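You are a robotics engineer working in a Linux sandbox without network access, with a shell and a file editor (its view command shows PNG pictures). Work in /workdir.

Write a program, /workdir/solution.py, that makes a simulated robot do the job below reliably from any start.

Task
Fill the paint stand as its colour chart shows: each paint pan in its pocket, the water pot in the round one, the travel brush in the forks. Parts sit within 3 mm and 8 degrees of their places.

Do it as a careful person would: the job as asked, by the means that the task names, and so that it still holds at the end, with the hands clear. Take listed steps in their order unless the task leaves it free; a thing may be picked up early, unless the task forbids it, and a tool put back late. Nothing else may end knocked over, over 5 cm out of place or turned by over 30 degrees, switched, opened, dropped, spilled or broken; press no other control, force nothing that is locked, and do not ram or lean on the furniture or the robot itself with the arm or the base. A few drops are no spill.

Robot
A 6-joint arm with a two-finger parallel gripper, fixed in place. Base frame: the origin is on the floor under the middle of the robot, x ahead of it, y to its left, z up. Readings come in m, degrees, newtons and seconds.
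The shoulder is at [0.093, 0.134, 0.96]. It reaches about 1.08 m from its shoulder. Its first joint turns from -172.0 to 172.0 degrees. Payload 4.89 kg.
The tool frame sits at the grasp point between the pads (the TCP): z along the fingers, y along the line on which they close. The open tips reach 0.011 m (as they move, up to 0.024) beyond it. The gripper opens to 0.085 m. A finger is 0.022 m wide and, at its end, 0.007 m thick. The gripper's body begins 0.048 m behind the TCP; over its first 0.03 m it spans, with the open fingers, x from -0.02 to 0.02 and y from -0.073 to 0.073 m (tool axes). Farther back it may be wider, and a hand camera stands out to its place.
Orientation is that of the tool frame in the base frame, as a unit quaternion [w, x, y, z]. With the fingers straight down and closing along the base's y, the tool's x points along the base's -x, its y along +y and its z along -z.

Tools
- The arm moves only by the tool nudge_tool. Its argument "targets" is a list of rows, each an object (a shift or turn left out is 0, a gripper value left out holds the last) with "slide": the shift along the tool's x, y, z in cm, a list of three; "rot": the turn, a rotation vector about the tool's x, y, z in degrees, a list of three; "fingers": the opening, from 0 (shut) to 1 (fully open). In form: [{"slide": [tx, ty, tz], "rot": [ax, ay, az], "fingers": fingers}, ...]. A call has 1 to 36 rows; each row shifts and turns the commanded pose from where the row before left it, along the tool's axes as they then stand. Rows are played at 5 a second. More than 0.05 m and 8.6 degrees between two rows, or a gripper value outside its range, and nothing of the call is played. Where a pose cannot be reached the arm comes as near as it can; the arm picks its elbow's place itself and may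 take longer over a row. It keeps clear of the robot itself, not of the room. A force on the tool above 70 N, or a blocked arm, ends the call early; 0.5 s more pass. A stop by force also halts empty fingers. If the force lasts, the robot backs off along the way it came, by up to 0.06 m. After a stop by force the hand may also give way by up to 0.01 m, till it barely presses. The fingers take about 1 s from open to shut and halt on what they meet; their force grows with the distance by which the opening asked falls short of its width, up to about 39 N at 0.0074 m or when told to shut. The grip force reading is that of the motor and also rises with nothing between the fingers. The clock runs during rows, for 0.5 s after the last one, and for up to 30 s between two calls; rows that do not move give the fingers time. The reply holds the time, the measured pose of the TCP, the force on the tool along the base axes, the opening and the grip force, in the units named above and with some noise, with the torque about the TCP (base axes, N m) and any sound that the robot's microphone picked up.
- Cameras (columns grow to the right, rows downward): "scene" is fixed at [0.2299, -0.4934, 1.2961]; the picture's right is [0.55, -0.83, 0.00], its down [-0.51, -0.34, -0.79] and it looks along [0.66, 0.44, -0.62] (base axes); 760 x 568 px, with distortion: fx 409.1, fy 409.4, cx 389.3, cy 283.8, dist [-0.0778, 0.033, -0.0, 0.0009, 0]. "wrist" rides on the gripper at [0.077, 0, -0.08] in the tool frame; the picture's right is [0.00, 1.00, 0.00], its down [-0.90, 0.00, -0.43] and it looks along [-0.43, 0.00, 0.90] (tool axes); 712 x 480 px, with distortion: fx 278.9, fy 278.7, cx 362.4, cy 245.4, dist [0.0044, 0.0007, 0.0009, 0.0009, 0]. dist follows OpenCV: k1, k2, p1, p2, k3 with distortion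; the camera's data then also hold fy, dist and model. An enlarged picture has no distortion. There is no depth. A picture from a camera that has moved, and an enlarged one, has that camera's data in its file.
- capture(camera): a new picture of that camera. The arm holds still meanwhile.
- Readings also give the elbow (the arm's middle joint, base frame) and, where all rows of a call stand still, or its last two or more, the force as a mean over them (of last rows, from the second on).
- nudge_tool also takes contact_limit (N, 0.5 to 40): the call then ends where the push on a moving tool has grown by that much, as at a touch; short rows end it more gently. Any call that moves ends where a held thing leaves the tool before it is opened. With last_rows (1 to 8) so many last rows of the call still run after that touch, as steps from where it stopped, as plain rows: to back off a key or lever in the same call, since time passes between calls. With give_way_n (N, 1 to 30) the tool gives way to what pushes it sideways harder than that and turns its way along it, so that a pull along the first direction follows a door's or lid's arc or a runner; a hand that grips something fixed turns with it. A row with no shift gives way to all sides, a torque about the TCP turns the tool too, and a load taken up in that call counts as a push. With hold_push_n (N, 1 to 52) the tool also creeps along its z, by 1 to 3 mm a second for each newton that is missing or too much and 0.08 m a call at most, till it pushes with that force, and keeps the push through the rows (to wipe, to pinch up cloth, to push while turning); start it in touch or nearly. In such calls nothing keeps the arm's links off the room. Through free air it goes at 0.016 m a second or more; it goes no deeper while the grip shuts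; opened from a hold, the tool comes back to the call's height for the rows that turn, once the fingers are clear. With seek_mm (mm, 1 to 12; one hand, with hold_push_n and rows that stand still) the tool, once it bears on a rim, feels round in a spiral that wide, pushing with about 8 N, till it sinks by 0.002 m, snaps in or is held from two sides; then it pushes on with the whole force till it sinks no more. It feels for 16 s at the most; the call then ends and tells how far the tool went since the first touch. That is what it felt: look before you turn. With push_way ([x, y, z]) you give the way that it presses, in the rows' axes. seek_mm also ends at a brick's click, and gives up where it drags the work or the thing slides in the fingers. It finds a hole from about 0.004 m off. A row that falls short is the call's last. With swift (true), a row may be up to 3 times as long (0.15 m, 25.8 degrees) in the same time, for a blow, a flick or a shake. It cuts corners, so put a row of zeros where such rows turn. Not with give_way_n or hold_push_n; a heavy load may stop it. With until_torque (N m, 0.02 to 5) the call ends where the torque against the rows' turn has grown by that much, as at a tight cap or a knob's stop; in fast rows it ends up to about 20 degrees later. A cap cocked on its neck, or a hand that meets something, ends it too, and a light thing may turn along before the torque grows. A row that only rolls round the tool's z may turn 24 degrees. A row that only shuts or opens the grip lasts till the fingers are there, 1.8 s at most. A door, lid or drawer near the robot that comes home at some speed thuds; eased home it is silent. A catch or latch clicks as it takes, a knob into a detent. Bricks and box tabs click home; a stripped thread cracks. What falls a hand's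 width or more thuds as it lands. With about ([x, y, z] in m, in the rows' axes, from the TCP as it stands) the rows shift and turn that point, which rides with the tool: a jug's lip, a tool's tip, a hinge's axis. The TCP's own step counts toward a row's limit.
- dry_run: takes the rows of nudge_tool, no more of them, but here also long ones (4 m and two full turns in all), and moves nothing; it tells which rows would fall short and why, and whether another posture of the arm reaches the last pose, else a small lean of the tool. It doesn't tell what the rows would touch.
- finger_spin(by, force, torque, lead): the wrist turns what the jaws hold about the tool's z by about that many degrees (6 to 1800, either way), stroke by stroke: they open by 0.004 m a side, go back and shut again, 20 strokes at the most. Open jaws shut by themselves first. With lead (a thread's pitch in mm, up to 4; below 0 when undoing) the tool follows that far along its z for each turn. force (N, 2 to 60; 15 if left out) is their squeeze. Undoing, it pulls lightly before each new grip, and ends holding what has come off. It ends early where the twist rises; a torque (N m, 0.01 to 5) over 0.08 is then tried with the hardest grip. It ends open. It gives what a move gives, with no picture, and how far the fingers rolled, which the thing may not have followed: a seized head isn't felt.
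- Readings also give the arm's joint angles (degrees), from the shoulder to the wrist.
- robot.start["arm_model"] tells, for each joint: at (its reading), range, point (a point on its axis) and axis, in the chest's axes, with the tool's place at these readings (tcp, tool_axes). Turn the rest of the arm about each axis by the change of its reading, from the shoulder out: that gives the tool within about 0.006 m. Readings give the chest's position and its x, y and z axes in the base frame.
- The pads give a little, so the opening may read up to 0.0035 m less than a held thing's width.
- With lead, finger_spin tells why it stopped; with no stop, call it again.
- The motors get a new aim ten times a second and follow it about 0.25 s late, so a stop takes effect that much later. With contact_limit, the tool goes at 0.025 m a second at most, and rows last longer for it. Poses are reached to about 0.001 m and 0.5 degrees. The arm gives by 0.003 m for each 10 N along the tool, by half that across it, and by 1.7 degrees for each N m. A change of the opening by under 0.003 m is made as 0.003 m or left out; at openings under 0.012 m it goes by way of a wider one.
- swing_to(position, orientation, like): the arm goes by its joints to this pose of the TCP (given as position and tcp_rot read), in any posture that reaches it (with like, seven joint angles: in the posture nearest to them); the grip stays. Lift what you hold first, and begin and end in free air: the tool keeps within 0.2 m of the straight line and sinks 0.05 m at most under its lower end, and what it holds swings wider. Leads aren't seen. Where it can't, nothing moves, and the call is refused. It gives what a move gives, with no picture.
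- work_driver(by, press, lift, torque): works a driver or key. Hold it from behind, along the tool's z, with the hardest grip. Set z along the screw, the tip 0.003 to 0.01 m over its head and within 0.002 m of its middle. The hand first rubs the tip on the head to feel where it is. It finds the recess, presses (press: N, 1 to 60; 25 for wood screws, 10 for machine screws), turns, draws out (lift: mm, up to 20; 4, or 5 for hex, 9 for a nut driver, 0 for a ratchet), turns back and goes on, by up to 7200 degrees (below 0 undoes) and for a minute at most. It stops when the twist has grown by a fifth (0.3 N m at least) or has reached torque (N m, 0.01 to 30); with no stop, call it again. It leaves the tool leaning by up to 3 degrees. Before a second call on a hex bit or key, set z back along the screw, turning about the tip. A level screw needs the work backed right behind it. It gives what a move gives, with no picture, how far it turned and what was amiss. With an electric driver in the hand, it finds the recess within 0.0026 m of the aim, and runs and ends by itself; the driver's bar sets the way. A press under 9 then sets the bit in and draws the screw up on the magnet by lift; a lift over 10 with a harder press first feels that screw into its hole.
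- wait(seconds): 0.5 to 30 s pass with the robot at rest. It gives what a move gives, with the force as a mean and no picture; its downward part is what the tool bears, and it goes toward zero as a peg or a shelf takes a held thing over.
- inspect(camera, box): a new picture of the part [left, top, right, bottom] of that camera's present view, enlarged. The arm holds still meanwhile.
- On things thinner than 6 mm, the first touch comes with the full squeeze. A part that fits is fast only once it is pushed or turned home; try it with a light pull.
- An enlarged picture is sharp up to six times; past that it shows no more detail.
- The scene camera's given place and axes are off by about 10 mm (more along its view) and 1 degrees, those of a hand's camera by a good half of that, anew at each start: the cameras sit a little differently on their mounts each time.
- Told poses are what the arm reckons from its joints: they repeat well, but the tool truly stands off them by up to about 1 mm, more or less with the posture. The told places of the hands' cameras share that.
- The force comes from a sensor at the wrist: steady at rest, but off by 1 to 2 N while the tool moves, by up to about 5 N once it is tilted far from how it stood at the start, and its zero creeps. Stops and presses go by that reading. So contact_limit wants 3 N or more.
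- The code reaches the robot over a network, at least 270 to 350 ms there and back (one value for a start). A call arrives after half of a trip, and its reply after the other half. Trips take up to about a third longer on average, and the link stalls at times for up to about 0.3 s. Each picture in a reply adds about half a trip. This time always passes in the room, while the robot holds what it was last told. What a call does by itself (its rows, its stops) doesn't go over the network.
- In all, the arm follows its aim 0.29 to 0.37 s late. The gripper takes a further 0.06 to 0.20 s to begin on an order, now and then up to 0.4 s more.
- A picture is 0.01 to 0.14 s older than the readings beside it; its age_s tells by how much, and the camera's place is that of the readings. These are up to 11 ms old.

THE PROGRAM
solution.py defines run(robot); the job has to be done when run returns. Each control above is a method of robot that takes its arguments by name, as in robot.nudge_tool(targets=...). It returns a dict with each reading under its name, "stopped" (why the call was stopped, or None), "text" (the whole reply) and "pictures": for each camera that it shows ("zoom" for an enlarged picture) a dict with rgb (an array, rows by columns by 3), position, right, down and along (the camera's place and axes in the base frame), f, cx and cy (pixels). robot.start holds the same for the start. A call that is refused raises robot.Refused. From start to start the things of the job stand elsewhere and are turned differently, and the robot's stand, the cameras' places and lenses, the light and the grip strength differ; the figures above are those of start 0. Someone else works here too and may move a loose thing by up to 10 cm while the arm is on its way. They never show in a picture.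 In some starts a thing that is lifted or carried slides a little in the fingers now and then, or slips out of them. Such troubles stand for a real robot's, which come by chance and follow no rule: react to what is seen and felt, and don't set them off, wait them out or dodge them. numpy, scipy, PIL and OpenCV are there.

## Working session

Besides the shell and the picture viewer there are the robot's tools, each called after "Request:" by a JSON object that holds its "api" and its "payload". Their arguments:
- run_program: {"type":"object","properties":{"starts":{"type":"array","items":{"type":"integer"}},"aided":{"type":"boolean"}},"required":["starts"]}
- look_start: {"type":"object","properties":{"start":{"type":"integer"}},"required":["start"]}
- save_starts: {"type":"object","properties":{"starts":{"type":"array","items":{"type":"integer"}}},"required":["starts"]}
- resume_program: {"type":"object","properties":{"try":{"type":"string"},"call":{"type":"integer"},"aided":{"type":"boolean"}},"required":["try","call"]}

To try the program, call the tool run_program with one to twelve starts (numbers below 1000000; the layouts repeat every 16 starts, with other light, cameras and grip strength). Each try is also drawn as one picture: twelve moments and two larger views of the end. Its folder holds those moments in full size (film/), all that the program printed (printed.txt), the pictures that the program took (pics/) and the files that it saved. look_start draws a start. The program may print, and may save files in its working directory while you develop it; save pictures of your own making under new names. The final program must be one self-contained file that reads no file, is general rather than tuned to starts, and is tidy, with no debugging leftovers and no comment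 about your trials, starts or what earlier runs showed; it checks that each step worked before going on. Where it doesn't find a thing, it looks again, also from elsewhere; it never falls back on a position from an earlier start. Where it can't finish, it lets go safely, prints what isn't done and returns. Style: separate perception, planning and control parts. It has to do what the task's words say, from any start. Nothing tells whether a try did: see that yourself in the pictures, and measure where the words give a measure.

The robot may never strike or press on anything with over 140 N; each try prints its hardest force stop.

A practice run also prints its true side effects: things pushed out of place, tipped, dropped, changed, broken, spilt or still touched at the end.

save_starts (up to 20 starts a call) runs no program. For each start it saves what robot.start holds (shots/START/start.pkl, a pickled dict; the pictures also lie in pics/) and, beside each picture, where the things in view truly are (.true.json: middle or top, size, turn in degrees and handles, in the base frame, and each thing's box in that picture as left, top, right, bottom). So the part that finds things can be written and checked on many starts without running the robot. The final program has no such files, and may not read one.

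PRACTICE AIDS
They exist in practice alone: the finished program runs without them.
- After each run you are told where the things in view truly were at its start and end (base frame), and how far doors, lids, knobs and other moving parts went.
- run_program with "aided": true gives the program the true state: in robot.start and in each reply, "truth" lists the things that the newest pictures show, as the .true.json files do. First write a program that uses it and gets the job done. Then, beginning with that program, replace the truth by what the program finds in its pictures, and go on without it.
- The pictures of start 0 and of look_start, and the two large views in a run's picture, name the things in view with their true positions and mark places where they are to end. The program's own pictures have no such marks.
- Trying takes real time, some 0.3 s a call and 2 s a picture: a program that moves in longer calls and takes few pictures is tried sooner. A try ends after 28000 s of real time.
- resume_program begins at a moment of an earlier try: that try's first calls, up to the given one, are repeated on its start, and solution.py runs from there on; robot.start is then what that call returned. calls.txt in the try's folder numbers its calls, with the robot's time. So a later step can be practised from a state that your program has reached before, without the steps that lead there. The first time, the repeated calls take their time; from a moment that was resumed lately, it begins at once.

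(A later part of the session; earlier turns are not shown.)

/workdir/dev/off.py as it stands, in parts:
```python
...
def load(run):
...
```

```bash
cd /workdir; cat runs/010_start2/log.txt | cut -c1-260 | head -90; cat runs/010_start14/log.txt | grep -v '^   seat\|in hand' | cut -c1-260 | tail -40
```

```text
calibrated 6 sup 0.97 [852.3, -48.7, 769.4] yaw 13.2 tilt 0.0 mount [-2.3, 7.6, -9.8] [0.32, -0.57, -0.11]
[19] t=52.0 pan 1 of the back row [869.7, 296.9, 766.3] yaw 97.8 tilt 0.0 hd 90 slide 0 pitch -3 roll 0 open 29 cost 0.0
[22] t=62.3 pan 1 of the back row [868.0, 296.7, 770.0] yaw 98.0 tilt 0.0 hd 90 slide 0 pitch -3 roll 0 open 29 cost 0.0
   [31] v11 in hand [-1.56, 0.25, 3.68] [-0.0, -0.5, 0.2]
   left 0.22 [0.3, 0.8, 0.7] True
   seat pan 1 of the back row [0.3, -0.1, 0.0] 0.0 True
placed pan 1 of the back row
[37] t=92.7 pan 2 of the back row [819.7, 206.8, 766.3] yaw 163.9 tilt 0.0 hd -90 slide 0 pitch -3 roll 0 open 29 cost 3.9
   [48] v15 in hand [0.05, 0.31, 0.13] [0.1, -0.2, -0.1]
   left 0.02 [-0.7, 0.7, 3.2] False
   [54] stand step [-0.75, -0.0, 0.05] [-0.08, -0.0, 0.05]
pan 2 of the back row: it does not sit in its place
   seat pan 2 of the back row [0.9, -0.5, -0.0] 0.1 True
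placed pan 2 of the back row
[58] t=149.9 pan 3 of the back row [869.1, 245.9, 770.5] yaw 74.9 tilt 0.0 hd 90 slide 0 pitch -3 roll 0 open 29 cost 0.1
[61] t=158.2 pan 3 of the back row [870.0, 244.9, 766.3] yaw 74.7 tilt 0.0 hd 90 slide 0 pitch -3 roll 0 open 29 cost 0.1
   [71] v21 in hand [0.53, 0.35, 0.13] [0.0, -0.2, -0.0]
   left -0.09 [0.4, 0.7, 0.7] True
   seat pan 3 of the back row [-0.1, -0.2, 0.0] 0.0 True
placed pan 3 of the back row
[77] t=190.3 pan 4 of the back row [806.9, -219.2, 766.3] yaw 40.5 tilt 0.0 hd 90 slide 0 pitch -3 roll 0 open 29 cost 0.1
   [86] v25 in hand [-0.01, 0.36, 0.2] [0.0, -0.2, -0.1]
   left -0.14 [0.2, 0.6, 0.7] True
   seat pan 4 of the back row [0.5, -0.1, 0.0] 0.1 True
placed pan 4 of the back row
[92] t=224.8 pan 5 of the back row [807.1, -266.8, 766.3] yaw 99.4 tilt 0.0 hd 90 slide 0 pitch -3 roll 0 open 29 cost 0.1
   [101] v29 in hand [0.59, 0.38, 0.0] [0.0, 0.1, 0.0]
   left -0.1 [0.2, 0.1, 0.8] True
   seat pan 5 of the back row [0.5, -0.5, 0.0] 0.2 True
placed pan 5 of the back row
[107] t=255.8 pan 1 of the front row [845.5, -298.6, 766.3] yaw 13.3 tilt 0.0 None
pan 1 of the front row: there is no room or reach to take it
[108] t=261.3 pan 1 of the front row [845.5, -298.6, 766.3] yaw 13.3 tilt 0.0 None
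pan 1 of the front row: there is no room or reach to take it
[109] t=266.4 pan 1 of the front row [845.5, -298.6, 766.3] yaw 13.3 tilt 0.0 None
pan 1 of the front row: there is no room or reach to take it
[110] t=271.4 pan 1 of the front row [845.5, -298.6, 766.3] yaw 13.3 tilt 0.0 None
pan 1 of the front row: there is no room or reach to take it
[111] t=276.4 pan 2 of the front row [739.3, -226.9, 770.2] yaw 94.7 tilt 0.0 hd 90 slide 0 pitch 0 roll 0 open 29 cost 0.1
[114] t=284.0 pan 2 of the front row [738.9, -228.6, 766.3] yaw 94.9 tilt 0.0 hd 90 slide 0 pitch 0 roll 0 open 29 cost 0.1
[117] t=287.6 pan 2 of the front row [737.4, -228.2, 769.7] yaw 94.7 tilt 0.0 hd 90 slide 0 pitch 0 roll 0 open 29 cost 0.1
[120] t=291.3 pan 2 of the front row [738.8, -228.4, 766.3] yaw 94.7 tilt 0.0 hd 90 slide 0 pitch 0 roll 0 open 29 cost 0.1
   [129] v36 in hand [-0.03, 0.37, 0.06] [-0.0, -0.1, 0.1]
   left -0.08 [0.1, 0.5, 0.3] True
   seat pan 2 of the front row [0.0, 0.3, 0.0] 0.5 True
placed pan 2 of the front row
[135] t=318.5 pan 3 of the front row [773.6, 295.0, 766.3] yaw 159.8 tilt 0.0 hd 90 slide 0 pitch 0 roll 0 open 29 cost 0.2
   [144] v40 in hand [-0.23, 0.4, 0.12] [-0.0, -0.2, 0.2]
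   left 0.06 [-0.2, 0.5, 2.6] False
   seat pan 3 of the front row [-0.2, 0.1, 0.0] 0.4 True
placed pan 3 of the front row
[150] t=352.2 pan 4 of the front row [779.5, 220.0, 771.4] yaw 94.3 tilt 0.0 hd 90 slide 0 pitch 0 roll 0 open 29 cost 0.0
[153] t=362.0 pan 4 of the front row [777.8, 218.2, 766.3] yaw 94.1 tilt 0.0 hd 90 slide 0 pitch 0 roll 0 open 29 cost 0.0
   [162] v45 in hand [0.11, 0.4, 0.26] [0.0, -0.1, 0.0]
   left 0.18 [0.1, 0.3, 0.5] True
   seat pan 4 of the front row [0.5, 0.6, 0.0] 0.2 True
placed pan 4 of the front row
[168] t=392.5 pan 5 of the front row [821.7, 266.9, 766.3] yaw 45.0 tilt 0.0 hd 90 slide 0 pitch 0 roll 0 open 29 cost 0.2
   [179] v49 in hand [0.03, 0.42, 0.19] [0.0, 0.2, 0.0]
   left 0.56 [0.3, 0.5, 0.1] True
   seat pan 5 of the front row [0.2, 0.4, 0.0] 0.1 True
placed pan 5 of the front row
[185] t=434.9 the water pot [761.7, -321.9, 766.3] yaw 0.0 tilt 0.0 hd 140 slide 0 pitch 0 roll 0 open 46 cost 0.0
   [194] v53 in hand [0.09, 0.37, 0.87] [0.1, -0.3, 0.0]
   [195] stand step [0.05, -0.7, 0.03] [-0.12, -0.08, 0.08]
   left 3.7 [0.2, 1.4, 0.0] True
   [199] v55 in hand [-0.01, -0.01, 0.08] [0.0, 0.0, 0.0]
   left 2.78 [-0.1, 1.7, -0.9] True
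   [204] v57 in hand [0.01, 0.01, 0.01] [0.0, 0.0, 0.0]
   left 3.02 [-0.6, 2.9, 0.6] True
   [209] v59 in hand [0.0, 0.0, 0.01] [0.0, 0.0, 0.0]
   left 2.41 [1.0, 1.2, -1.0] True
the water pot: it does not go in
Traceback (most recent call last):
  File "solution.py", line 1481, in run
    try: _run(_Spy(robot))
         ~~~~^^^^^^^^^^^^^
  File "solution.py", line 1414, in run
    Job(robot).run()
    ~~~~~~~~~~~~~~^^
  File "solution.py", line 1409, in run
    self.fit(part)
    ~~~~~~~~^^^^^^
  File "solution.py", line 1395, in fit
    self.place(part, *self.pick(part))
    ~~~~~~~~~~^^^^^^^^^^^^^^^^^^^^^^^^
  File "solution.py", line 1376, in place
    raise Setback("it does not go in")
<run_path>.Setback: it does not go in
pan 2 of the back row: it does not sit in its place
placed pan 2 of the back row
[72] t=170.8 pan 3 of the back row [869.2, 246.8, 765.9] yaw 138.6 tilt 0.0 hd 90 slide 0 pitch -3 roll 0 open 29 cost 0.1
   left -0.17 [-1.0, 0.6, 4.5] False
placed pan 3 of the back row
[87] t=204.5 pan 4 of the back row [788.7, -138.6, 765.9] yaw 119.5 tilt 0.0 hd 90 slide 0 pitch -3 roll 0 open 29 cost 0.2
   left -0.25 [0.5, 0.9, 3.4] False
placed pan 4 of the back row
[103] t=243.5 pan 5 of the back row [782.1, -192.9, 765.9] yaw 129.6 tilt 0.0 hd 90 slide 0 pitch -3 roll 0 open 29 cost 0.2
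   left -0.16 [0.8, 0.6, 1.1] True
placed pan 5 of the back row
[120] t=284.8 pan 1 of the front row [808.5, -244.8, 768.2] yaw 4.0 tilt 0.0 hd 90 slide 0 pitch 0 roll 0 open 29 cost 0.2
[123] t=292.3 pan 1 of the front row [810.1, -245.0, 765.9] yaw 4.5 tilt 0.0 hd 90 slide 0 pitch 0 roll 0 open 29 cost 0.2
   left 0.15 [-0.4, 0.5, 3.9] False
placed pan 1 of the front row
[138] t=321.2 pan 2 of the front row [730.9, -157.2, 768.6] yaw 94.8 tilt 0.0 hd 90 slide 0 pitch 0 roll 0 open 29 cost 0.1
[141] t=331.3 pan 2 of the front row [731.2, -155.9, 765.9] yaw 94.0 tilt 0.0 hd 90 slide 0 pitch 0 roll 0 open 29 cost 0.1
   left 0.31 [-0.6, 0.1, 4.4] False
placed pan 2 of the front row
[157] t=362.3 pan 3 of the front row [856.6, 309.8, 765.9] yaw 80.6 tilt 0.0 hd 90 slide 0 pitch 0 roll 0 open 29 cost 0.1
   left 0.15 [-0.8, 0.1, 4.8] False
placed pan 3 of the front row
[172] t=392.2 pan 4 of the front row [770.6, 242.7, 765.9] yaw 22.1 tilt 0.0 hd 90 slide 0 pitch 0 roll 0 open 29 cost 0.3
   left 0.33 [0.1, 0.7, 1.6] True
placed pan 4 of the front row
[187] t=420.5 pan 5 of the front row [775.7, 292.2, 769.3] yaw 89.8 tilt 0.0 hd 90 slide 0 pitch 0 roll 0 open 29 cost 0.0
[190] t=427.7 pan 5 of the front row [776.1, 292.0, 765.9] yaw 90.3 tilt 0.0 hd 90 slide 0 pitch 0 roll 0 open 29 cost 0.0
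   [200] stand step [0.7, 0.0, -0.27] [-0.15, 0.06, 0.08]
   left 0.87 [0.7, 0.5, 1.5] True
placed pan 5 of the front row
[205] t=454.3 the water pot [753.3, -249.2, 765.9] yaw 0.0 tilt 0.0 hd 140 slide 0 pitch 0 roll 0 open 46 cost 0.0
[212] t=471.4 the water pot [805.8, -165.5, 765.9] yaw 0.0 tilt 0.0 hd 160 slide 0 pitch 0 roll 0 open 46 cost 0.0
   [222] stand step [-1.15, -0.72, 0.45] [-0.03, -0.05, -0.14]
   left 2.97 [0.2, -0.2, 0.1] True
   left -0.12 [-0.2, 0.4, 1.6] True
placed the water pot
[232] t=510.7 the travel brush [850.4, -159.4, 782.4] yaw -75.5 tilt 0.0 hd 0 slide 0 pitch 0 roll 0 open 19 cost 0.4
   left 1.13 [0.3, -0.5, 0.7] True
   [249] stand step [0.08, 0.17, 0.77] [0.16, 0.13, -0.13]
placed the travel brush
```

```bash
cd /workdir; head -30 runs/010_start2/calls.txt | cut -c1-200; python3 - <<'E'
import pickle
s=pickle.load(open('shots/0/start.pkl','rb'))
print(s.keys()); print(s['text'][:1500])
E
```

```text
1 1.3 s nudge_tool
2 4.7 s nudge_tool
3 5.0 s inspect
4 14.2 s nudge_tool
5 14.6 s inspect
6 19.2 s nudge_tool
7 19.5 s inspect
8 23.5 s nudge_tool
9 23.8 s inspect
10 28.8 s nudge_tool
11 29.1 s inspect
12 34.2 s nudge_tool
13 34.5 s inspect
14 38.6 s nudge_tool
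15 38.9 s inspect
16 45.8 s nudge_tool
17 46.1 s inspect
18 52.0 s nudge_tool
19 52.3 s inspect
20 56.7 s nudge_tool
21 62.3 s nudge_tool
22 62.6 s inspect
23 64.4 s nudge_tool
24 66.0 s nudge_tool
25 66.3 s inspect
26 68.0 s nudge_tool
27 70.4 s nudge_tool
28 72.9 s nudge_tool
29 75.1 s nudge_tool
30 83.4 s nudge_tool
dict_keys(['stopped', 'text', 'time', 'position', 'tcp_rot', 'force', 'torque', 'gripper_width', 'finger_force', 'joint angles', 'elbow', 'chest position', 'chest axes', 'pictures', 'arm_model'])
time: 0.0
position: [0.56, 0.0142, 1.0753]
tcp_rot: [0.0, 0.0, 1.0, 0.0]
force: [0.0, 0.0, 0.0]
torque: [0.0, 0.0, 0.0]
gripper_width: 0.0851
finger_force: 0.0
joint angles: [-13.9, -0.5, 0.0, 100.5, 100.0, 90.0, -13.9]
elbow: [0.058, 0.0079, 1.3849]
chest position: [-0.0001, -0.0002, 0.9603]
chest axes: [[1.0, 0.0, 0.0], [0.0, 1.0, 0.0], [0.0, 0.0, 1.0]]
```

```bash
cd /workdir; cat runs/0{09,10}*/log.txt | grep '^   \[[0-9]*\] nudge' | cut -c1-420 | sort -k3 | awk '{$1="";print}' | cut -c1-400 | uniq | head -20; cat runs/010_start14/printed.txt | head -30 | cut -c1-300
```

```text
 nudge_tool ['stopped in row 4: the held thing left the tool; the commanded pose is now the measured one'] width 0.01
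seated 12 real s 478 pics 69
```

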